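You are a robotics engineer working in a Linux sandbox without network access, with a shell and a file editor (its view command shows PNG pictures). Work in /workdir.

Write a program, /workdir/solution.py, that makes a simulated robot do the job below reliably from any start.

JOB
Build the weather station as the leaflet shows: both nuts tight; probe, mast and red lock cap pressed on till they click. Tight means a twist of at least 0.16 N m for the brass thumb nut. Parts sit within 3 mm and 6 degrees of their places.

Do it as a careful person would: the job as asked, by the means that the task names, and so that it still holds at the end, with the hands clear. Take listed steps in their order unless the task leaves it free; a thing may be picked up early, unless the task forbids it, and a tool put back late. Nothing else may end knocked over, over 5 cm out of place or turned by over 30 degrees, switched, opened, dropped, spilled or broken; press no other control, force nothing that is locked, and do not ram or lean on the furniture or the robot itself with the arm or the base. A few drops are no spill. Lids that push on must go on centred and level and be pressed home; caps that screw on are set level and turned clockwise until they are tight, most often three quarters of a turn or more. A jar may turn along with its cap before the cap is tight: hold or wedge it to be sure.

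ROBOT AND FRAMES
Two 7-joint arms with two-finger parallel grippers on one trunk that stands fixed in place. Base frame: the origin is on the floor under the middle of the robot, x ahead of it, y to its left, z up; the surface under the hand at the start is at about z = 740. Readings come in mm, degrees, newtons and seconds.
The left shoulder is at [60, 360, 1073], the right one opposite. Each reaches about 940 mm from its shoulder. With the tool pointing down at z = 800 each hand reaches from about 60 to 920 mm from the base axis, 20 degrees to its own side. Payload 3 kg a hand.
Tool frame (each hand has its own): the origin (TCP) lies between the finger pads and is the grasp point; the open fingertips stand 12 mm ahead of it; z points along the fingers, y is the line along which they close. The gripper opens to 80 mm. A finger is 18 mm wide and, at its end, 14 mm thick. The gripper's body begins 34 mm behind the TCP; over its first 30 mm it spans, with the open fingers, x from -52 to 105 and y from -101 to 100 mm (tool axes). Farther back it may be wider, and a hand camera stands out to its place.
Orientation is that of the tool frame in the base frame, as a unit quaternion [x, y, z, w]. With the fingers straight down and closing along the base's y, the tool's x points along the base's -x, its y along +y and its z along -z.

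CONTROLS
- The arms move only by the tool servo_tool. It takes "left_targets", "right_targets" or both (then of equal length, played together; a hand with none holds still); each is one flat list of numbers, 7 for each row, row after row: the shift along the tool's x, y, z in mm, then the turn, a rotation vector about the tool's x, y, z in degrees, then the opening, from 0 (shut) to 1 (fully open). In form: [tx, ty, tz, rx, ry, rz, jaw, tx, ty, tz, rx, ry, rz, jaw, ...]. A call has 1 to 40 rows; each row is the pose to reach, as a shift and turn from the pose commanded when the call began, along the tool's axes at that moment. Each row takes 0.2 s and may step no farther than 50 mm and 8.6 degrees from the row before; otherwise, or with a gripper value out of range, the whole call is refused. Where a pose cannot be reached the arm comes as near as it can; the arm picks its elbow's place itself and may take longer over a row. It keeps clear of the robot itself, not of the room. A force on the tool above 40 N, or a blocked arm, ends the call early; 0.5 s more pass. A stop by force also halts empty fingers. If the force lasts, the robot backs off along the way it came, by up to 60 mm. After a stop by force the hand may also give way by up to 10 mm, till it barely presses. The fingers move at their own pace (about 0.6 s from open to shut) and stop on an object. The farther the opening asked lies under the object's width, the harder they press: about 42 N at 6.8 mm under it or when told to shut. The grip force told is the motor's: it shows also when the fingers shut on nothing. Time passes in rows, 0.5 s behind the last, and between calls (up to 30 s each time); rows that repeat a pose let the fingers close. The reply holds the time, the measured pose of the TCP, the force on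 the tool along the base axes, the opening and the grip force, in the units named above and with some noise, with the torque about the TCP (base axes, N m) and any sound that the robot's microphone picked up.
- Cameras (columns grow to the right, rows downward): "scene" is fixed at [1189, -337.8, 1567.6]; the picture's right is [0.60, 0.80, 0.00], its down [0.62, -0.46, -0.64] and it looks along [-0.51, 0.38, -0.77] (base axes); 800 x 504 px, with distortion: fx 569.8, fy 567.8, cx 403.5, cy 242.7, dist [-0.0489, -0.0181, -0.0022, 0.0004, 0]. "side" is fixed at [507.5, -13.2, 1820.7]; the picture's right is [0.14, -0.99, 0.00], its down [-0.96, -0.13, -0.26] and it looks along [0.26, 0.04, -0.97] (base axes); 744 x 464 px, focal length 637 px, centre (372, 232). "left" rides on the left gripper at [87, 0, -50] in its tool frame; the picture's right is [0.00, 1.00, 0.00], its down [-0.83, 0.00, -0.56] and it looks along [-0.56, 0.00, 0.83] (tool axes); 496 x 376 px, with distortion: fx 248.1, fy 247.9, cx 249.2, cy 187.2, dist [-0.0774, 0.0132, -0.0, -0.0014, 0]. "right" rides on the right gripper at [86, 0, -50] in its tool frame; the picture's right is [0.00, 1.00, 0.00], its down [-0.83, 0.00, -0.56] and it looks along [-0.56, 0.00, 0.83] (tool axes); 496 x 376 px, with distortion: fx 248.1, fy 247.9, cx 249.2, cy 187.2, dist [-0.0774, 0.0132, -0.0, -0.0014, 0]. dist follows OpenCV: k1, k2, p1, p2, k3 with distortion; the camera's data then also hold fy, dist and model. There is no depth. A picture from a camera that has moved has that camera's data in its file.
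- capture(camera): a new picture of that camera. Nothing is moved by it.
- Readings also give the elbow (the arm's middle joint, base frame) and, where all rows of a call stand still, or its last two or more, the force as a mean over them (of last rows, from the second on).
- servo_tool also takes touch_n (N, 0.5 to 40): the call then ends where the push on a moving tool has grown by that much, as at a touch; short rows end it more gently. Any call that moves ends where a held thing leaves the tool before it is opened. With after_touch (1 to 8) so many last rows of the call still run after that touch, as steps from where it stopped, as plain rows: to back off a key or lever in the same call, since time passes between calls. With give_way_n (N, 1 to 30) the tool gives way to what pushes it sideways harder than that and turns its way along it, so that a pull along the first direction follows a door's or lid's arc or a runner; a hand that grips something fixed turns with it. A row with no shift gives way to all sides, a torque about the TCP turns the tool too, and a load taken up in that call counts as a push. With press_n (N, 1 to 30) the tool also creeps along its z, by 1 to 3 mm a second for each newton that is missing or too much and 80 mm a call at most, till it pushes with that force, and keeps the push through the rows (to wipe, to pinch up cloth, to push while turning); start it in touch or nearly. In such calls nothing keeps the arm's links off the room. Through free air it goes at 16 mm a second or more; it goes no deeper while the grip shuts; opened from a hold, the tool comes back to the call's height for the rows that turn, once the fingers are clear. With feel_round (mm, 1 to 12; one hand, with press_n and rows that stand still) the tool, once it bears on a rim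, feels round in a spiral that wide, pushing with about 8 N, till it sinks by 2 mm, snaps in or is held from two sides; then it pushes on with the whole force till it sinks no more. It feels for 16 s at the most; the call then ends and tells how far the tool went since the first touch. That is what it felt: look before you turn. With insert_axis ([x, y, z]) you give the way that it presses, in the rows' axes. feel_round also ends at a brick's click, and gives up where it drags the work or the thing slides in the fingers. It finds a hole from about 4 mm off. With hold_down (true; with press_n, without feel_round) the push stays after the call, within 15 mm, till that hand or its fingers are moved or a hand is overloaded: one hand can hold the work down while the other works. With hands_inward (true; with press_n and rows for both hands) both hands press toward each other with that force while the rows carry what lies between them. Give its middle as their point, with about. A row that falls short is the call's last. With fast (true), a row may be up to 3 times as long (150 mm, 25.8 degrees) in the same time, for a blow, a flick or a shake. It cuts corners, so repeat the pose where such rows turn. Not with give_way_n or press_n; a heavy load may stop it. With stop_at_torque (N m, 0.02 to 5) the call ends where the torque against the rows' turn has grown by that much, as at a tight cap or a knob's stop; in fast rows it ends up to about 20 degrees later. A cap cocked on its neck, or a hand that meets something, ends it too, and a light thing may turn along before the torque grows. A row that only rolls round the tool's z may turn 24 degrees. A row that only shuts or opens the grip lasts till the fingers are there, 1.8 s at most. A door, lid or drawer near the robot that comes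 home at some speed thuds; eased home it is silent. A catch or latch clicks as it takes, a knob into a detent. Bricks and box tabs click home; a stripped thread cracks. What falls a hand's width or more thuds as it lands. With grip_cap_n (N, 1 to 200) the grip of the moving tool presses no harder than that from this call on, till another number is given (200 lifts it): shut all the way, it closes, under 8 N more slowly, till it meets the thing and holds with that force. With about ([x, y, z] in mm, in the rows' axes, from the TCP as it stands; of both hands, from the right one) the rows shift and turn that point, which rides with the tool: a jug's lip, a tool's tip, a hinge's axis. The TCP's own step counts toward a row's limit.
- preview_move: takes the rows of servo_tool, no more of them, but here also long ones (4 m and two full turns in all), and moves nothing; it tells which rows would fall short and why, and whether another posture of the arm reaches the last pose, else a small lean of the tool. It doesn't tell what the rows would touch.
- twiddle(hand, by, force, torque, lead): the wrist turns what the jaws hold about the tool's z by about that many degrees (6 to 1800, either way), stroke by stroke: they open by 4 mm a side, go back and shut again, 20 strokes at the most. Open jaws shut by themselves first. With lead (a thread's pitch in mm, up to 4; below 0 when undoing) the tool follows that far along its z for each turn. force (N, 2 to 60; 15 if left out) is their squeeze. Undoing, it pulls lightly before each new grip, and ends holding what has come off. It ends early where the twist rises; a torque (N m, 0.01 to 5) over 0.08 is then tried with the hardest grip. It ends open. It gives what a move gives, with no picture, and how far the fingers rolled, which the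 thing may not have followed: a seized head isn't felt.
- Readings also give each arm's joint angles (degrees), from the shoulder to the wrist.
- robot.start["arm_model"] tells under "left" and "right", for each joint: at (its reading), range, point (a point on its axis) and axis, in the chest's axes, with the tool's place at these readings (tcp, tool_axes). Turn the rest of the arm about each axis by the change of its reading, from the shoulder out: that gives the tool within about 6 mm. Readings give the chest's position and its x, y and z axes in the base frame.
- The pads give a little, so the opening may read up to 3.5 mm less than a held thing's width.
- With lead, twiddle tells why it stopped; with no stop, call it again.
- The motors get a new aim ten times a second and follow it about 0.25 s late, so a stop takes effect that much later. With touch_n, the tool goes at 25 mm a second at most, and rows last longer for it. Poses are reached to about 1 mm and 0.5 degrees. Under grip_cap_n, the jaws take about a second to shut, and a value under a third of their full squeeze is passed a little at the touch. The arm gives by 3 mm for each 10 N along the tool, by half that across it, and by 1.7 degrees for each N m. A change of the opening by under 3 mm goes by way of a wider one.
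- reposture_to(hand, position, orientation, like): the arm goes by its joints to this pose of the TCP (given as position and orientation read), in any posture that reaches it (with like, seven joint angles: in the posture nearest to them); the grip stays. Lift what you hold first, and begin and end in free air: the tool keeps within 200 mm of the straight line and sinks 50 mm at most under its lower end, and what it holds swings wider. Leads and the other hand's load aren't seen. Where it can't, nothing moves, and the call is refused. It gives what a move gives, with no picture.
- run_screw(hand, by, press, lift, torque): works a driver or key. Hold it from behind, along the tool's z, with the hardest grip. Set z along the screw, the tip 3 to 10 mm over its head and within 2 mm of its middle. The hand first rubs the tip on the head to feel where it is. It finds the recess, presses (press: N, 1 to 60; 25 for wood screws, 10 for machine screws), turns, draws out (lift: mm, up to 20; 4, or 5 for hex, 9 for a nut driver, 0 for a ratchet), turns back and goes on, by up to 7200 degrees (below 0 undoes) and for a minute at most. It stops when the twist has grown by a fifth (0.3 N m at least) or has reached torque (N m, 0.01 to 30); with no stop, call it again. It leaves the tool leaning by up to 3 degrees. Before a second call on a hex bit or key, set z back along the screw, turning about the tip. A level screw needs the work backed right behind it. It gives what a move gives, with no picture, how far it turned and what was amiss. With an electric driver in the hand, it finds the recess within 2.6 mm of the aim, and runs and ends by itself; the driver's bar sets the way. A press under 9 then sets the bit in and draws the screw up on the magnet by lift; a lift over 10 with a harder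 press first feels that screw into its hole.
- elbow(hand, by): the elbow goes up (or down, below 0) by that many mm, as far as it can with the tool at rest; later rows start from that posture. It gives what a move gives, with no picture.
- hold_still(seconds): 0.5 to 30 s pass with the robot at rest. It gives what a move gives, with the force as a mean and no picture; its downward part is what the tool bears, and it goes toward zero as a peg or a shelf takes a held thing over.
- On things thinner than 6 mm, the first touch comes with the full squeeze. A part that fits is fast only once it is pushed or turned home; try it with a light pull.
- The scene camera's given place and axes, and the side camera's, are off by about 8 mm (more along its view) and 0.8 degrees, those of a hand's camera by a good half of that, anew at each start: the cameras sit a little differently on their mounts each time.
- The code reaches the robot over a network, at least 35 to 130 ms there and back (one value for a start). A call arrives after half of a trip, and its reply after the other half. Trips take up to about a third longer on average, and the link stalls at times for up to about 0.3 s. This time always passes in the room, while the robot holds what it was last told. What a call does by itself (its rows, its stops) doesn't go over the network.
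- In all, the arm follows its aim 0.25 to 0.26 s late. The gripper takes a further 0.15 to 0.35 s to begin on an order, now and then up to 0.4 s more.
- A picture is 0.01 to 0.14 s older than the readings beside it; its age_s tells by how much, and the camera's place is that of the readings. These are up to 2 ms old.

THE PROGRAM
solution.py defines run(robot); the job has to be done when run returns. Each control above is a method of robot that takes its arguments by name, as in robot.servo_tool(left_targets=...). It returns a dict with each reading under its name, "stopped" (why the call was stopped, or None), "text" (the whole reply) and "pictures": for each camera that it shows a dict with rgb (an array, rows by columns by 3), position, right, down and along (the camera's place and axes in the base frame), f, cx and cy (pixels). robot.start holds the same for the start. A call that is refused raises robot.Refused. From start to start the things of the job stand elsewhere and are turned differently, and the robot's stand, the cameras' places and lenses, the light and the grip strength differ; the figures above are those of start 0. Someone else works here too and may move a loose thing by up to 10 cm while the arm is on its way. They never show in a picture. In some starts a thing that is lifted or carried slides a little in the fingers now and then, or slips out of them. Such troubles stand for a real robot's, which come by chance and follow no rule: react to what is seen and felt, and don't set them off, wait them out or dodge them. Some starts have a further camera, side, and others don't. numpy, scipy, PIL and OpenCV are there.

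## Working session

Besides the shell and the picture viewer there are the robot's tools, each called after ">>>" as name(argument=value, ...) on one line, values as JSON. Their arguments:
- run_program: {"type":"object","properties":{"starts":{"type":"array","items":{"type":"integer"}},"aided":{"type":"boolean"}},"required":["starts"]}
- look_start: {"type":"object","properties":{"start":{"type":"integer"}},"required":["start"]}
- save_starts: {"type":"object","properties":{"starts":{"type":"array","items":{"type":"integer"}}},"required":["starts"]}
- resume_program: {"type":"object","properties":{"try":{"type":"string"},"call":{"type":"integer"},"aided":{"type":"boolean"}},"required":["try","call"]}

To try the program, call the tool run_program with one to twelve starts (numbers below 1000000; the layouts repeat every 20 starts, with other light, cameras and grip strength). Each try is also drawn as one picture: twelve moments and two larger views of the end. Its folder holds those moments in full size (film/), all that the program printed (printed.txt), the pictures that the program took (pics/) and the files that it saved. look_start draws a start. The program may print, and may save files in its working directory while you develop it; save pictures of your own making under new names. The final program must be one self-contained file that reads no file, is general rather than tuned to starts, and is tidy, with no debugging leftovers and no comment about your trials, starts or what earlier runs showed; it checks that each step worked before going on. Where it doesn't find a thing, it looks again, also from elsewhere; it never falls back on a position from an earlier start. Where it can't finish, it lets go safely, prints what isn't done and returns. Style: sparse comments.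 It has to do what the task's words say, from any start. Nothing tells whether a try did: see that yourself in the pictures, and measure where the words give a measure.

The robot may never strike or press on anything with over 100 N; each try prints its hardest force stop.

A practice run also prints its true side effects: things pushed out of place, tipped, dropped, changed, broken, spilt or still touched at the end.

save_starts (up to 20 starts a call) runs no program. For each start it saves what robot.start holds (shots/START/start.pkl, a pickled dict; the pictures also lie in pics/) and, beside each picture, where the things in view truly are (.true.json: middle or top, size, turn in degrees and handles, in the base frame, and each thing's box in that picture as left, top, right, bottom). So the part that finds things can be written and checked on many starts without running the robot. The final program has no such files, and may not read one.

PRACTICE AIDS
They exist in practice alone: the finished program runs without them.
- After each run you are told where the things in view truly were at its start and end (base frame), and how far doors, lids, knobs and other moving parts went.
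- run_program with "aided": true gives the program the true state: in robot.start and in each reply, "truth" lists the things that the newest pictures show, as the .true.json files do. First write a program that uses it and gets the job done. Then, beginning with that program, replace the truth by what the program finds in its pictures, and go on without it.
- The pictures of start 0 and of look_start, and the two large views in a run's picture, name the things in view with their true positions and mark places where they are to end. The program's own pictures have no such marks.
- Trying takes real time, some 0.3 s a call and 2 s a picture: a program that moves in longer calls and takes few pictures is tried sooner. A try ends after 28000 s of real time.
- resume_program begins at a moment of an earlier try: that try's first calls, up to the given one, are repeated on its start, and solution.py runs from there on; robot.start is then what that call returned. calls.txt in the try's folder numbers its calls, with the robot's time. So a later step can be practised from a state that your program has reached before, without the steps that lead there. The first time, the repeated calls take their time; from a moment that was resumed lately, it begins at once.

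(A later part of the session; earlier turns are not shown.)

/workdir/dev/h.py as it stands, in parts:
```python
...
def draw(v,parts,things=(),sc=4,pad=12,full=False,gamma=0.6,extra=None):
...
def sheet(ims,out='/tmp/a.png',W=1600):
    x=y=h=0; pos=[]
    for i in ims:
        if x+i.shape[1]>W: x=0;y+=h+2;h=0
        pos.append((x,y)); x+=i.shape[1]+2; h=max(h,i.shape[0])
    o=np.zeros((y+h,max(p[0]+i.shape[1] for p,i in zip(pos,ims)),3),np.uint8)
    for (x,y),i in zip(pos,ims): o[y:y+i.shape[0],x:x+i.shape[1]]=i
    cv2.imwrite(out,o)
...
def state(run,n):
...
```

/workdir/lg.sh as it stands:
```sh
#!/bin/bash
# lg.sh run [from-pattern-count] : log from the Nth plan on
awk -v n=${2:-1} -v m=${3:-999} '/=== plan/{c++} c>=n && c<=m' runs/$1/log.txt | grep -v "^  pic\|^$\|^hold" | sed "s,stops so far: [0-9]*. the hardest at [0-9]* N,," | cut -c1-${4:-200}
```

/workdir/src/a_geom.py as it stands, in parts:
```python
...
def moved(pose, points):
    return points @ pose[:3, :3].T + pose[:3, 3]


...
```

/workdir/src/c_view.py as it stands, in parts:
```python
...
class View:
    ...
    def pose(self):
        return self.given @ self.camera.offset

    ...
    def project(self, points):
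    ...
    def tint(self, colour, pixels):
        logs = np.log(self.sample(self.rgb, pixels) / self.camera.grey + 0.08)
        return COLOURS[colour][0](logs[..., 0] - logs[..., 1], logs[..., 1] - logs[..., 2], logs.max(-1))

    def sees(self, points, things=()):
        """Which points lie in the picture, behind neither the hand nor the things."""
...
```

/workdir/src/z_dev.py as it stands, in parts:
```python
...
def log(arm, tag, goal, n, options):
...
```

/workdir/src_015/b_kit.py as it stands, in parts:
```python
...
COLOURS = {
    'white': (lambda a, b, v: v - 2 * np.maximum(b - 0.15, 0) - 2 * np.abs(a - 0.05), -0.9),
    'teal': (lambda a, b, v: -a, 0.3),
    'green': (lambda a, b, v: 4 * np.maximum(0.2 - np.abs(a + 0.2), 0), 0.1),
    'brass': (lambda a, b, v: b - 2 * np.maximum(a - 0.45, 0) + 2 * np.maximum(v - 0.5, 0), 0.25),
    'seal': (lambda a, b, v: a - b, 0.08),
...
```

```bash
cd /workdir; ./lg.sh 019_start7 8 8 190 | head -24; ./lg.sh 019_start7 10 17 190 | grep -v "^direct\|^track\|^check"; grep -h "left the tool" runs/01[345]*/log.txt | cut -c1-220
```

```text
=== plan nut [665.28  74.99 748.95]
direct left lean 0 lift 0 yaw 0 60 release 0 cost 3.03
  342.3 l 22  [667.2 74.3 810.0] e[1.9 -0.7 1.0] r0.4 F[0.6 0.8 -0.2] Mz0.01 op38.6 el242
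track nut 1 [(0.51), (0.51)] [-0.22 -0.1   0.  ] 0.00
  345.1 l 3 touch=8 [664.1 74.6 761.6] e[0.4 -0.8 -1.6] r0.4 F[-0.3 0.5 0.2] Mz0.01 op38.6 el229
  346.1 l 2  [665.1 75.4 764.4] e[0.6 -0.2 -0.7] r0.4 F[0.5 0.8 0.5] Mz0.01 op38.6 el234
  347.6 l 3  [665.1 75.4 764.2] e[0.6 -0.2 -0.9] r0.4 F[-0.4 0.6 0.1] Mz0.01 op22.4 el234
  349.0 l 4  [664.1 76.2 794.8] e[-0.4 0.6 -0.3] r0.4 F[0.7 -0.2 -0.2] Mz0.01 op22.4 el238
  352.9 l 16  [757.0 85.4 924.9] e[-0.2 -2.3 -0.3] r0.1 F[0.8 -0.4 -0.7] Mz-0.01 op22.4 el261
check_hold [(0.52), (0.49), (0.5)] [-0.69 -0.07  0.57] [ 0.03  0.27 -0.01]
track foot 8 [0, (0.53)] [-0.29 -1.82  0.  ] -0.05
  355.1 l 3  [756.4 87.5 906.4] e[-0.1 -0.5 -0.6] r0.2 F[-0.7 0.4 -0.2] Mz0.01 op22.4 el260
  356.1 l 2  [756.3 86.0 907.2] e[-0.1 -1.1 0.2] r0.2 F[1.0 -0.4 -0.4] Mz-0.01 op22.4 el259
height 9.40 off [-0.07 -0.34] False
  357.5 l 2 touch=4 [756.5 86.4 897.2] e[0.1 -0.7 0.1] r0.2 F[-0.8 0.5 -0.2] Mz-0.02 op22.2 el259 #2: TOUCH
height -0.60 off [0.13 0.06] False
  359.1 l 3  [756.5 86.4 897.2] e[0.1 -0.7 0.1] r0.2 F[-0.1 0.1 0.6] Mz-0.02 op29.3 el259
  362.0 l 12  [757.3 86.6 896.5] e[0.4 0.6 -0.6] r0.1 F[0.0 -0.3 0.7] Mz-0.02 op29.3 el233
  363.0 l 2  [757.3 86.4 897.0] e[0.7 0.9 -0.3] r0.4 F[1.1 -0.5 0.6] Mz0.02 op29.3 el232
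  364.0 l 2  [756.6 85.0 897.7] e[0.4 -0.2 0.4] r0.4 F[0.0 0.2 -0.1] Mz-0.01 op29.3 el230
  365.0 l 2  [757.6 85.7 897.6] e[1.2 -0.3 0.3] r0.4 F[-0.4 1.2 0.4] Mz0.00 op29.3 el233
  365.9 l 2  [756.1 86.1 897.5] e[0.2 -0.1 0.2] r0.4 F[0.4 -0.1 -0.2] Mz-0.01 op29.3 el232
  366.9 l 2  [756.7 86.6 897.8] e[0.2 0.5 0.5] r0.4 F[0.7 0.2 -0.5] Mz-0.01 op29.3 el234
  368.7 l 3  [756.7 86.6 897.8] e[0.2 0.5 0.5] r0.4 F[-0.1 -0.5 -0.6] Mz0.00 op22.4 el234
=== plan mast [ 840.05 -150.25  760.95]
  882.6 l 18  [479.2 339.3 1017.8] e[-0.8 -0.7 -2.2] r0.3 F[0.0 0.4 -0.3] Mz-0.04 op30.1 el386
  887.5 r 19  [835.6 -149.8 850.4] e[-2.4 1.6 0.2] r0.5 F[0.1 0.9 0.1] Mz0.01 op34.4 el-308
  890.2 r 3 touch=8 [837.7 -151.0 806.2] e[-2.6 1.5 1.1] r0.4 F[0.3 0.7 -0.1] Mz-0.01 op34.4 el-306
  891.2 r 2  [838.6 -152.2 805.2] e[-2.4 0.5 0.9] r0.4 F[0.6 -0.2 1.1] Mz-0.01 op34.4 el-305
  892.8 r 3  [839.7 -151.6 805.4] e[-1.3 1.1 1.1] r0.6 F[0.0 1.1 1.2] Mz0.02 op17.3 el-305
  894.2 r 4  [839.2 -152.4 835.2] e[-1.8 0.3 0.9] r0.5 F[0.0 -0.1 -0.7] Mz-0.02 op16.8 el-305
  898.8 r 19  [756.6 43.6 953.1] e[0.8 1.4 1.3] r0.5 F[0.3 -0.2 0.0] Mz0.03 op16.8 el-243
  901.3 r 3  [754.5 42.1 932.9] e[0.2 1.3 1.6] r0.5 F[-0.1 -0.4 -0.9] Mz0.01 op16.8 el-238
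height 13.70 off [-0.19  0.16] False
  902.8 r 3 touch=4 [755.0 42.9 919.2] e[0.7 2.1 2.1] r0.5 F[2.4 0.5 0.8] Mz-0.01 op16.8 el-238 heard: snap #3: TOUCH
height 0.00 off [0.31 0.96] True
  909.5 r 5 press=20 feel_=3 [755.1 42.7 918.9] e[0.8 1.9 -0.4] r1.1 F[0.5 0.2 0.7] Mz-0.01 op16.8 el-242 went: [0.0, -0.3, -0.3] #5: SANK
height -0.20 off [0.64 1.6 ] True
  911.0 r 3  [755.0 42.7 918.9] e[-0.1 0.0 0.0] r0.2 F[0.3 0.3 0.1] Mz0.01 op24.8 el-242
  912.8 r 6  [755.0 42.6 968.6] e[-0.1 -0.1 -0.3] r0.2 F[-0.7 0.5 -0.2] Mz-0.01 op24.8 el-246
placed mast 0.50 [  0.15   0.6  126.27] 0.10 105.00
=== plan bearing [759.99 -84.9  754.95]
  914.9 r 0 elbow=-0.25 [755.0 42.6 968.6] e[-0.1 -0.1 -0.3] r0.2 F[-0.2 -0.2 0.6] Mz-0.02 op24.8 el-246 right hand out of reach, approached as far as the arm can: row 1
  918.8 r 15  [760.8 -85.0 810.7] e[1.0 0.6 -0.7] r0.1 F[-1.1 -0.2 0.4] Mz-0.02 op37.9 el-298
  921.5 r 3 touch=8 [761.6 -85.5 767.4] e[2.1 0.7 0.5] r0.1 F[0.1 0.0 1.7] Mz0.04 op37.9 el-293
  922.4 r 2  [760.1 -85.4 765.0] e[1.7 1.0 -1.1] r0.1 F[0.2 0.5 0.2] Mz-0.02 op37.9 el-293
  923.4 r 2  [759.9 -86.0 767.1] e[1.4 0.8 -0.2] r0.1 F[-0.6 1.0 0.2] Mz-0.02 op37.9 el-294
  924.6 r 3  [759.5 -86.8 768.0] e[1.0 -0.0 0.7] r0.4 F[0.9 -0.2 -0.4] Mz0.00 op21.1 el-296 #2: the force on the tool passed its limit at 40 N (the readings are from after the stop)
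  926.0 r 4  [759.3 -86.9 797.9] e[-0.2 -0.1 -0.1] r0.1 F[-0.1 -0.2 0.1] Mz0.03 op21.1 el-300
  927.1 r 0 elbow=-0.32 [759.4 -86.5 798.0] e[-0.1 0.3 0.0] r0.1 F[-0.1 0.4 -0.1] Mz-0.02 op21.1 el-269 right hand out of reach, approached as far as the arm can: row 1
  931.4 r 18  [753.1 43.0 978.2] e[-1.2 1.1 -2.1] r0.2 F[0.4 0.5 0.5] Mz-0.01 op21.1 el-214
  933.6 r 3  [754.6 42.2 961.3] e[-1.0 0.4 -1.6] r0.2 F[0.4 0.4 -1.6] Mz0.00 op21.1 el-212
height 31.40 off [-0.1 -0.3] False
  935.5 r 7 touch=4 [754.9 42.5 930.5] e[-0.7 0.7 -0.5] r0.3 F[2.0 2.6 0.6] Mz0.02 op21.1 el-211
height 0.60 off [0.22 0.01] False
  936.9 r 3  [755.1 42.5 930.1] e[-0.5 0.7 -0.9] r0.3 F[-0.4 -0.5 -0.6] Mz-0.02 op29.1 el-212
  938.7 r 6  [754.2 42.9 981.0] e[-1.4 1.1 0.0] r0.3 F[0.1 -0.7 -1.0] Mz0.00 op29.1 el-214
placed bearing 0.52 [  0.33   0.52 168.02] 0.70 60.00
=== plan hub [ 754.87 -160.04  748.95]
  944.0 r 15  [754.0 -159.5 810.5] e[-0.1 1.0 0.1] r0.2 F[-0.3 -0.6 0.0] Mz0.03 op68.2 el-277
  946.8 r 3 touch=8 [754.2 -161.1 763.9] e[-0.4 0.4 -1.4] r0.2 F[-0.6 0.6 -0.3] Mz-0.01 op68.2 el-275
  947.8 r 2  [754.1 -161.0 765.6] e[-0.8 0.2 -0.9] r0.2 F[-0.4 -0.1 -0.3] Mz0.02 op68.2 el-276
  949.3 r 3  [754.2 -161.0 765.7] e[-0.7 0.2 -0.8] r0.2 F[0.9 -0.8 -0.4] Mz-0.02 op51.1 el-276
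  950.7 r 4  [755.3 -161.8 795.5] e[0.4 -0.6 -1.0] r0.2 F[-0.6 -1.0 -0.5] Mz0.01 op51.1 el-280
  955.4 r 20  [753.2 41.1 984.4] e[-1.5 -1.7 0.4] r0.2 F[0.1 -0.7 -0.1] Mz0.00 op51.1 el-211
  957.8 r 3  [754.5 43.8 964.5] e[-0.2 0.3 0.1] r0.2 F[-0.5 0.1 -0.1] Mz0.00 op51.1 el-209
  958.7 r 2  [753.9 43.3 964.6] e[-0.2 1.0 0.2] r0.2 F[0.4 -0.2 0.5] Mz0.02 op51.1 el-213
  959.7 r 2  [753.8 41.6 964.5] e[-0.1 0.1 0.1] r0.2 F[-0.4 0.0 -0.6] Mz0.00 op51.1 el-213
  960.7 r 2  [753.1 42.7 964.5] e[-0.7 0.6 0.1] r0.2 F[-0.2 -0.2 0.1] Mz-0.04 op51.1 el-213
  961.7 r 2  [753.1 42.7 964.5] e[-1.2 0.9 0.1] r0.2 F[-0.1 -0.4 -0.1] Mz-0.01 op51.1 el-213
height 24.30 off [-0.54  0.33] False
  963.2 r 5 touch=4 [754.2 42.4 940.5] e[-0.1 0.6 0.9] r0.3 F[2.3 2.5 1.6] Mz-0.01 op51.1 el-210
height 0.30 off [0.59 0.04] False
  965.0 r 3  [753.5 42.0 939.4] e[-0.8 0.2 -0.2] r0.3 F[-0.1 -0.9 -0.4] Mz-0.01 op57.9 el-211
  966.9 r 6  [753.6 43.0 989.5] e[-0.7 1.2 -0.1] r0.3 F[-0.3 0.6 -0.7] Mz0.03 op57.9 el-212
placed hub 0.59 [  0.19   0.73 174.65] 0.80 120.10
=== plan cup [ 754.61 -260.45  766.95]
  972.9 r 19  [754.1 -262.6 827.3] e[-0.5 -0.9 0.4] r0.2 F[-0.4 -0.2 0.8] Mz-0.02 op28.3 el-354
  975.6 r 3 touch=8 [755.9 -261.3 782.5] e[0.5 -0.9 0.9] r0.2 F[0.8 -0.6 -0.5] Mz-0.02 op28.3 el-354
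  976.6 r 2  [755.3 -260.4 780.8] e[0.6 -0.3 -0.3] r0.2 F[0.1 -0.1 -0.5] Mz0.00 op28.3 el-353
  977.6 r 2  [755.5 -260.6 781.9] e[1.0 -0.0 -0.0] r0.2 F[0.7 0.0 0.7] Mz0.01 op28.3 el-352
  979.1 r 3  [755.4 -260.6 781.9] e[0.9 -0.0 -0.0] r0.2 F[-0.8 0.6 0.2] Mz0.03 op11.4 el-352
  980.5 r 4  [753.9 -260.9 812.3] e[-0.6 -0.3 0.4] r0.2 F[-0.3 -0.4 0.3] Mz0.02 op11.4 el-355
  985.6 r 22  [755.6 25.2 981.0] e[-0.1 0.2 -1.6] r0.3 F[-0.5 1.0 -0.1] Mz-0.03 op11.4 el-231
  988.3 r 3  [755.4 24.0 969.9] e[-0.6 0.9 0.2] r0.2 F[-1.0 1.0 -0.3] Mz0.01 op11.3 el-250
  989.3 r 2  [756.3 23.3 969.3] e[-0.1 0.8 -0.4] r0.2 F[-0.2 0.0 0.6] Mz0.03 op11.3 el-250
height 13.70 off [0.44 0.03] False
  990.5 r 3 touch=4 [756.2 22.6 955.8] e[-0.2 0.1 0.4] r0.2 F[-0.5 0.8 0.2] Mz0.04 op11.3 el-251
height 0.20 off [ 0.34 -0.67] False
  992.4 r 3  [756.3 22.5 955.6] e[-0.1 -0.0 0.2] r0.2 F[0.7 0.1 0.1] Mz0.03 op19.5 el-251
  994.2 r 6  [755.8 22.4 1006.4] e[-0.6 -0.1 1.0] r0.2 F[-0.7 0.1 0.2] Mz0.01 op19.5 el-252
placed cup 0.29 [ 18.75   0.7  186.36] 0.30 0.40
=== plan cup [ 840.04 -260.65  766.95]
  1000.6 r 17  [839.3 -259.9 827.6] e[-0.7 2.0 0.7] r0.2 F[0.2 0.4 0.5] Mz0.02 op28.3 el-345
  1003.3 r 3 touch=8 [841.6 -262.2 782.8] e[0.9 1.1 1.4] r0.4 F[0.1 -0.3 0.2] Mz-0.02 op28.3 el-344
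  1004.3 r 2  [840.1 -262.2 781.9] e[0.6 0.9 1.3] r0.4 F[-0.4 0.6 0.5] Mz0.02 op28.3 el-347
  1005.9 r 3  [840.1 -262.0 782.0] e[0.6 1.1 1.4] r0.3 F[-0.2 0.1 0.4] Mz-0.01 op11.2 el-345
  1007.2 r 4  [839.0 -262.1 811.0] e[-0.5 1.0 0.4] r0.3 F[0.0 0.2 0.2] Mz-0.03 op11.2 el-345
  1014.1 r 30  [738.9 51.5 982.6] e[-1.1 0.0 -0.1] r0.2 F[-1.0 0.4 -0.1] Mz0.03 op11.2 el-188
  1017.1 r 3  [739.2 52.3 963.8] e[-0.9 0.0 0.3] r0.3 F[0.2 0.7 0.0] Mz0.02 op11.2 el-190
height 13.30 off [-0.19  0.05] False
  1018.3 r 3 touch=4 [739.9 53.3 950.5] e[-0.2 1.0 0.8] r0.3 F[-0.6 0.0 1.6] Mz-0.02 op11.2 el-188
height 0.00 off [0.51 1.05] False
  1019.9 r 3  [739.8 52.5 949.9] e[-0.3 0.2 0.2] r0.4 F[0.8 -0.8 1.2] Mz0.00 op19.1 el-186
  1021.7 r 6  [738.2 52.6 999.7] e[-1.9 0.3 0.0] r0.4 F[-0.1 0.1 0.0] Mz0.02 op19.1 el-188
placed cup 0.34 [ -8.3  -15.43 186.64] 0.70 -120.20
=== plan cup [ 669.49 -260.18  766.95]
  1029.3 r 27  [669.1 -261.9 827.6] e[-0.4 -2.9 -0.7] r0.3 F[-0.4 0.6 -0.4] Mz-0.03 op28.0 el-309
  1032.0 r 3 touch=8 [671.2 -257.4 783.8] e[1.1 -1.2 -0.0] r0.3 F[0.4 -0.2 0.1] Mz0.00 op28.0 el-306
  1033.0 r 2  [669.6 -257.4 782.7] e[0.6 -0.5 -0.7] r0.3 F[0.0 0.7 -0.3] Mz0.01 op28.0 el-307
  1034.0 r 2  [669.7 -257.5 782.7] e[0.5 0.1 -1.2] r0.3 F[-0.3 -0.7 -0.4] Mz-0.02 op28.0 el-307
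  1035.6 r 3  [669.5 -258.0 783.1] e[0.3 -0.4 -0.8] r0.3 F[0.9 -0.5 -0.8] Mz0.00 op11.3 el-306
  1036.9 r 4  [669.5 -257.2 814.0] e[0.3 0.4 0.1] r0.3 F[-0.2 0.7 -1.0] Mz-0.01 op11.3 el-309
  1044.0 r 30  [770.2 51.2 983.6] e[0.5 0.5 -0.1] r0.2 F[-0.2 -0.8 -1.0] Mz-0.01 op11.3 el-237
  1047.3 r 3  [769.5 51.7 965.4] e[-0.0 0.6 0.6] r0.2 F[-0.8 0.7 -1.0] Mz-0.02 op11.3 el-231
height 13.70 off [-0.31  0.24] False
  1048.8 r 3 touch=4 [770.2 51.2 951.1] e[0.7 0.1 0.5] r0.3 F[0.5 -0.1 1.3] Mz0.00 op11.3 el-232 #3: TOUCH
height -0.60 off [ 0.42 -0.25] False
  1050.6 r 3  [770.2 51.2 951.1] e[0.7 0.1 -0.1] r0.3 F[-0.3 0.8 0.4] Mz-0.03 op19.2 el-232
  1052.4 r 6  [769.2 51.1 1001.4] e[-0.3 -0.0 0.2] r0.2 F[0.4 0.3 0.0] Mz-0.01 op19.2 el-227
placed cup 0.55 [ -8.68  16.09 186.25] 0.50 120.00
=== plan cap [ 664.79 -109.85  748.95]
  1056.3 r 0 elbow=-0.36 [769.2 51.1 1001.4] e[-0.3 -0.0 0.2] r0.3 F[0.0 -0.3 -0.9] Mz0.01 op19.2 el-227 right hand out of reach, approached as far as the arm can: row 1
  1060.9 r 19  [598.8 -177.8 1019.4] e[-1.0 0.4 -0.6] r0.3 F[-0.2 -0.1 -0.2] Mz-0.02 op19.2 el-328
  1064.9 r 17  [478.6 -339.6 1019.2] e[-1.4 0.4 -0.8] r0.3 F[-0.1 -0.2 0.7] Mz0.03 op19.2 el-353
  1070.1 l 22  [665.1 -109.6 818.6] e[0.3 0.3 -2.9] r0.1 F[0.2 0.1 -0.3] Mz0.03 op31.0 el174
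  1072.8 l 3 touch=8 [664.7 -110.5 775.9] e[-0.0 -0.3 -2.5] r0.1 F[-0.8 -0.6 0.2] Mz0.02 op31.0 el168
  1074.3 l 3  [664.7 -110.5 775.9] e[-0.0 -0.3 -2.5] r0.1 F[-0.9 0.8 -0.7] Mz0.05 op14.0 el168
  1075.7 l 4  [664.5 -110.3 806.0] e[-0.2 -0.1 -2.4] r0.1 F[-0.4 0.0 -0.2] Mz0.00 op14.0 el175
  1080.2 l 19  [756.3 42.3 990.7] e[0.2 -1.1 -3.5] r0.3 F[-0.1 -0.8 -0.7] Mz-0.06 op14.0 el238
  1082.8 l 3  [754.7 44.6 974.8] e[-0.0 -0.5 -3.5] r0.3 F[0.6 0.7 0.2] Mz0.01 op14.0 el239
height 10.90 off [-0.07  0.29] False
  1084.1 l 3 touch=4 [755.3 43.9 968.9] e[0.6 -1.2 2.1] r0.3 F[2.7 -1.9 -1.4] Mz0.04 op14.0 el239 #3: TOUCH
height 5.10 off [ 0.56 -0.48] False
  1089.4 l 5 press=20 feel_=3 [755.5 43.5 963.6] e[0.8 -1.6 -5.1] r0.7 F[1.2 -0.9 1.0] Mz0.02 op14.0 el240 went: [0.3, 0.0, -1.1] heard: snap #5: SANK
height -0.30 off [ 0.33 -0.76] True
  1091.0 l 3  [755.5 43.5 963.7] e[0.0 0.0 0.1] r0.0 F[0.6 0.5 0.6] Mz0.01 op22.3 el240
  1092.8 l 6  [755.1 44.4 1013.7] e[-0.4 0.9 0.1] r0.0 F[0.1 -0.4 -0.4] Mz0.03 op22.3 el243
placed cap 0.47 [  0.34   0.73 187.26] 0.20 120.00
  1098.7 l 16  [480.4 341.5 1020.4] e[0.4 1.5 0.4] r0.5 F[0.2 -0.3 -0.2] Mz-0.02 op22.3 el382
  1100.9 r 8  [478.8 -339.5 1018.9] e[-1.2 0.5 -1.1] r0.3 F[0.5 0.2 -0.4] Mz0.00 op19.2 el-352
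  275.0 l 17  [757.1 159.5 927.9] e[3.0 128.8 2.6] r0.6 F[-0.1 -2.5 0.0] Mz0.01 op0.0 heard: thud #9: the held thing left the tool
  152.9 l 23  [756.4 36.2 921.5] e[0.3 0.7 -1.8] r0.3 F[1.2 -0.3 -0.2] Mz0.01 op8.4 #22: the held thing left the tool
  351.3 l 4  [848.3 369.4 794.6] e[0.2 -0.9 1.2] r0.2 F[-1.0 0.2 -0.9] Mz0.01 op0.0 stops so far: 1, the hardest at 40 N #4: the held thing left the tool
  138.0 r 16  [750.7 62.4 918.4] e[-1.7 -0.2 69.4] r0.2 F[0.8 -0.5 -0.8] Mz0.04 op0.2 heard: thud #12: the held thing left the tool
  183.8 l 18  [730.5 88.4 924.7] e[-25.6 45.4 0.2] r0.3 F[0.7 -2.3 -1.2] Mz0.06 op3.5 #13: the held thing left the tool
```

```bash
cd /workdir; python3 - <<'E'
import re,glob,collections,numpy as np
d=collections.defaultdict(list)
for f in glob.glob('runs/01[569]*/log.txt'):
    for l in open(f):
        m=re.match(r'track (\w+) (\d+) \[(.*?)\]',l)
        if m:
            s=[float(x) for x in re.findall(r'[\d.]+',m[3])]; d['track',m[1],int(m[2]) if m[1]=='foot' else 1].append(max(s))
        m=re.match(r'=== plan (\w+)',l)
        if m: kind=m[1]
        m=re.match(r'check_hold \[(.*?)\]',l)
        if m: d['hold',kind,1].append(max(float(x) for x in re.findall(r'-?[\d.]+',m[1])))
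        m=re.match(r'placed (\w+) ([\d.]+)',l)
        if m: d['placed',m[1],1].append(float(m[2]))
        m=re.match(r'  refined (\w+) \[.*\] ([\d.]+)',l)
        if m: d['refined',m[1],1].append(float(m[2]))
for k in sorted(d): print(k,len(d[k]),np.round(np.percentile(d[k],[0,10,50,100]),2))
E
grep -n "preview" -r dev/*.py | head -5; grep -h -A6 "preview" runs/00*/printed.txt | head -30 | cut -c1-250
```

```text
('hold', 'bearing', 1) 1 [0.61 0.61 0.61 0.61]
('hold', 'cap', 1) 1 [0.59 0.59 0.59 0.59]
('hold', 'cup', 1) 3 [0.5  0.51 0.57 0.6 ]
('hold', 'hub', 1) 1 [0.67 0.67 0.67 0.67]
('hold', 'mast', 1) 3 [0.64 0.64 0.65 0.67]
('hold', 'nut', 1) 6 [0.32 0.38 0.51 0.54]
('hold', 'plate', 1) 17 [0.6  0.61 0.62 0.68]
('hold', 'probe', 1) 8 [0.57 0.59 0.62 0.65]
('hold', 'roof', 1) 3 [0.7  0.7  0.71 0.73]
('placed', 'bearing', 1) 1 [0.52 0.52 0.52 0.52]
('placed', 'cap', 1) 1 [0.47 0.47 0.47 0.47]
('placed', 'cup', 1) 3 [0.29 0.3  0.34 0.55]
('placed', 'hub', 1) 1 [0.59 0.59 0.59 0.59]
('placed', 'mast', 1) 2 [0.5  0.51 0.54 0.59]
('placed', 'nut', 1) 6 [0.   0.12 0.58 0.63]
('placed', 'plate', 1) 15 [0.66 0.67 0.71 0.75]
('placed', 'probe', 1) 8 [0.53 0.56 0.59 0.64]
('placed', 'roof', 1) 3 [0.65 0.65 0.67 0.67]
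('refined', 'bearing', 1) 16 [0.23 0.24 0.37 0.43]
('refined', 'cap', 1) 10 [0.66 0.66 0.68 0.71]
('refined', 'cup', 1) 24 [0.33 0.35 0.39 0.47]
('refined', 'foot', 1) 20 [0.53 0.54 0.58 0.63]
('refined', 'hub', 1) 9 [0.6  0.62 0.63 0.64]
('refined', 'mast', 1) 7 [0.38 0.39 0.4  0.47]
('refined', 'nut', 1) 40 [0.52 0.55 0.58 0.62]
('refined', 'plate', 1) 55 [0.57 0.61 0.65 0.75]
('refined', 'probe', 1) 17 [0.35 0.36 0.42 0.54]
('refined', 'roof', 1) 11 [0.7  0.72 0.73 0.74]
('track', 'bearing', 1) 4 [0.45 0.46 0.48 0.49]
('track', 'cap', 1) 1 [0.57 0.57 0.57 0.57]
('track', 'cup', 1) 3 [0.33 0.34 0.4  0.45]
('track', 'foot', 1) 26 [0.59 0.61 0.64 0.73]
('track', 'foot', 2) 13 [0.48 0.49 0.57 0.68]
('track', 'foot', 3) 6 [0.52 0.52 0.54 0.59]
('track', 'foot', 4) 6 [0.43 0.45 0.52 0.55]
('track', 'foot', 5) 6 [0.43 0.45 0.52 0.58]
('track', 'foot', 6) 6 [0.42 0.44 0.48 0.51]
('track', 'foot', 7) 6 [0.41 0.42 0.47 0.5 ]
('track', 'foot', 8) 6 [0.47 0.47 0.48 0.56]
('track', 'foot', 9) 6 [0.   0.22 0.48 0.57]
('track', 'foot', 10) 6 [0.   0.   0.   0.55]
('track', 'foot', 11) 3 [0.41 0.42 0.44 0.52]
('track', 'foot', 12) 2 [0.4  0.41 0.43 0.46]
('track', 'foot', 13) 2 [0.44 0.44 0.44 0.45]
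('track', 'foot', 14) 2 [0.37 0.38 0.4  0.43]
('track', 'foot', 15) 2 [0.34 0.35 0.37 0.4 ]
('track', 'foot', 16) 2 [0.32 0.33 0.38 0.44]
('track', 'foot', 17) 1 [0.35 0.35 0.35 0.35]
('track', 'hub', 1) 1 [0.72 0.72 0.72 0.72]
('track', 'mast', 1) 3 [0.54 0.55 0.57 0.59]
('track', 'nut', 1) 6 [0.51 0.55 0.62 0.64]
('track', 'plate', 1) 18 [0.69 0.7  0.76 0.81]
('track', 'probe', 1) 9 [0.6  0.62 0.69 0.77]
('track', 'roof', 1) 3 [0.7  0.71 0.74 0.75]
```

```bash
cd /workdir; grep -n -B2 -A1 "placed nut\|track foot 9\|track foot 10" runs/019_*/log.txt | grep -v " l \| r " | cut -c1-170 | head -50
```

```text
runs/019_start0/log.txt-547-  pic 36 left drift 0.53
runs/019_start0/log.txt:548:track foot 9 [(0.56), (0.57)] [0.3  1.83 0.  ] -0.94
runs/019_start0/log.txt:549:placed nut 0.59 [-41.95  -0.08 127.05] 0.40 45.00
runs/019_start0/log.txt-550-
--
runs/019_start0/log.txt-562-  pic 38 left drift 0.64
runs/019_start0/log.txt-563-check_hold [(0.52), (0.49), (0.46)] [-0.72  0.04  0.45] [ 0.   -0.03  0.  ]
runs/019_start0/log.txt:564:track foot 9 [(0.53), (0.53)] [-0.06  0.32  0.  ] 0.00
--
runs/019_start0/log.txt-798-  pic 39 left drift 1.55
runs/019_start0/log.txt:799:track foot 10 [0, 0] [0.38 0.25 0.  ] 0.31
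runs/019_start0/log.txt:800:placed nut 0 [ 41.09  -0.61 127.18] 0.10 45.00
runs/019_start0/log.txt-801-
--
runs/019_start0/log.txt-818-  pic 41 right drift 1.15
runs/019_start0/log.txt-819-check_hold [(0.67), (0.65), (0.62)] [-0.93  0.44 -0.98] [-0.47  0.02  0.09]
runs/019_start0/log.txt:820:track foot 10 [0, 0] [ 0.21 -0.05  0.  ] 0.00
runs/019_start0/log.txt-821-TROUBLE the station is not where it was
--
runs/019_start6/log.txt-540-  pic 36 left drift 0.62
runs/019_start6/log.txt:541:track foot 9 [0, 0] [-0.07  0.97  0.  ] 0.19
runs/019_start6/log.txt:542:placed nut 0.58 [-42.54  -0.19 127.16] 0.40 90.00
runs/019_start6/log.txt-543-
--
runs/019_start6/log.txt-554-  pic 38 left drift 0.33
runs/019_start6/log.txt-555-check_hold [(0.45), (0.42), (0.35)] [-0.59 -0.06  0.37] [ 0.11 -0.01 -0.  ]
runs/019_start6/log.txt:556:track foot 9 [(0.45), (0.46)] [0.16 0.81 0.  ] 0.00
--
runs/019_start6/log.txt-810-  pic 39 left drift 0.39
runs/019_start6/log.txt:811:track foot 10 [0, 0] [-0.47 -0.26  0.  ] 0.61
runs/019_start6/log.txt:812:placed nut 0.25 [ 42.5    0.04 126.93] 0.20 60.00
runs/019_start6/log.txt-813-
--
runs/019_start6/log.txt-827-  pic 41 right drift 0.93
runs/019_start6/log.txt-828-check_hold [(0.65), (0.65), (0.51)] [-0.62  0.17 -1.04] [-0.45  0.12  0.11]
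runs/019_start6/log.txt:829:track foot 10 [(0.3), (0.55)] [-2.09 -2.17  0.  ] -0.08
--
runs/019_start7/log.txt-543-  pic 36 left drift 0.47
runs/019_start7/log.txt:544:track foot 9 [(0.45), (0.45)] [0.38 0.26 0.  ] 0.26
runs/019_start7/log.txt:545:placed nut 0.61 [-41.92  -0.25 127.2 ] 0.20 60.00
runs/019_start7/log.txt-546-
--
runs/019_start7/log.txt-558-  pic 38 left drift 0.44
runs/019_start7/log.txt-559-check_hold [(0.54), (0.51), (0.47)] [-0.71 -0.14  0.4 ] [ 0.03  0.3  -0.  ]
runs/019_start7/log.txt:560:track foot 9 [(0.5), (0.51)] [ 0.07 -0.17  0.  ] 0.00
--
runs/019_start7/log.txt-798-  pic 39 left drift 0.50
runs/019_start7/log.txt:799:track foot 10 [0, 0] [-1.04 -1.33  0.  ] 0.18
runs/019_start7/log.txt:800:placed nut 0.63 [ 43.44  -1.07 126.99] 0.60 45.00
runs/019_start7/log.txt-801-
```

```bash
cd /workdir/dev; cat > t16.py <<'E'
from h import *
ims=[]
for run,n in [('019_start7',39),('019_start6',36),('019_start6',39),('019_start7',38)]:
    v,s=state(run,n); B=s['built']
    ims.append(draw(v,B,B,sc=2,pad=10))
    tints={}
    for part in B:
        for solid in (x for x in part.shape.solids if x.colour):
            some = slice(None, None, 1 + len(solid.skin) // 120)
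            points = moved(part.pose, solid.skin[some]); sight = v.eye - points
            points = points[(solid.normals[some] @ part.pose[:3, :3].T * sight).sum(1) > 0.5 * norm(sight, axis=1)]
            points = points[v.sees(points, B)]
            tints.setdefault(solid.colour, []).extend(v.tint(solid.colour, v.project(points)))
    print(run,n,{c:(len(x),round(float(np.percentile(x,60)),2) if x else None,COLOURS[c][1]) for c,x in tints.items()})
sheet(ims,W=1400)
E
timeout 100 python3 t16.py
```

```text
019_start7 39 {'green': (17, 0.07, 0.1), 'brass': (55, 1.01, 0.25), 'black': (0, None, 0.2), 'white': (24, -0.6, -0.9), 'teal': (32, 1.0, 0.3)}
019_start6 36 {'green': (11, 0.09, 0.1), 'brass': (30, 1.09, 0.25), 'black': (0, None, 0.2), 'white': (12, -0.4, -0.9), 'teal': (40, 0.83, 0.3)}
019_start6 39 {'green': (16, 0.03, 0.1), 'brass': (57, 0.93, 0.25), 'black': (0, None, 0.2), 'white': (23, -0.31, -0.9), 'teal': (32, 0.92, 0.3)}
019_start7 38 {'green': (14, 0.26, 0.1), 'brass': (28, 1.27, 0.25), 'black': (0, None, 0.2), 'white': (23, -0.78, -0.9), 'teal': (38, 0.97, 0.3)}
```

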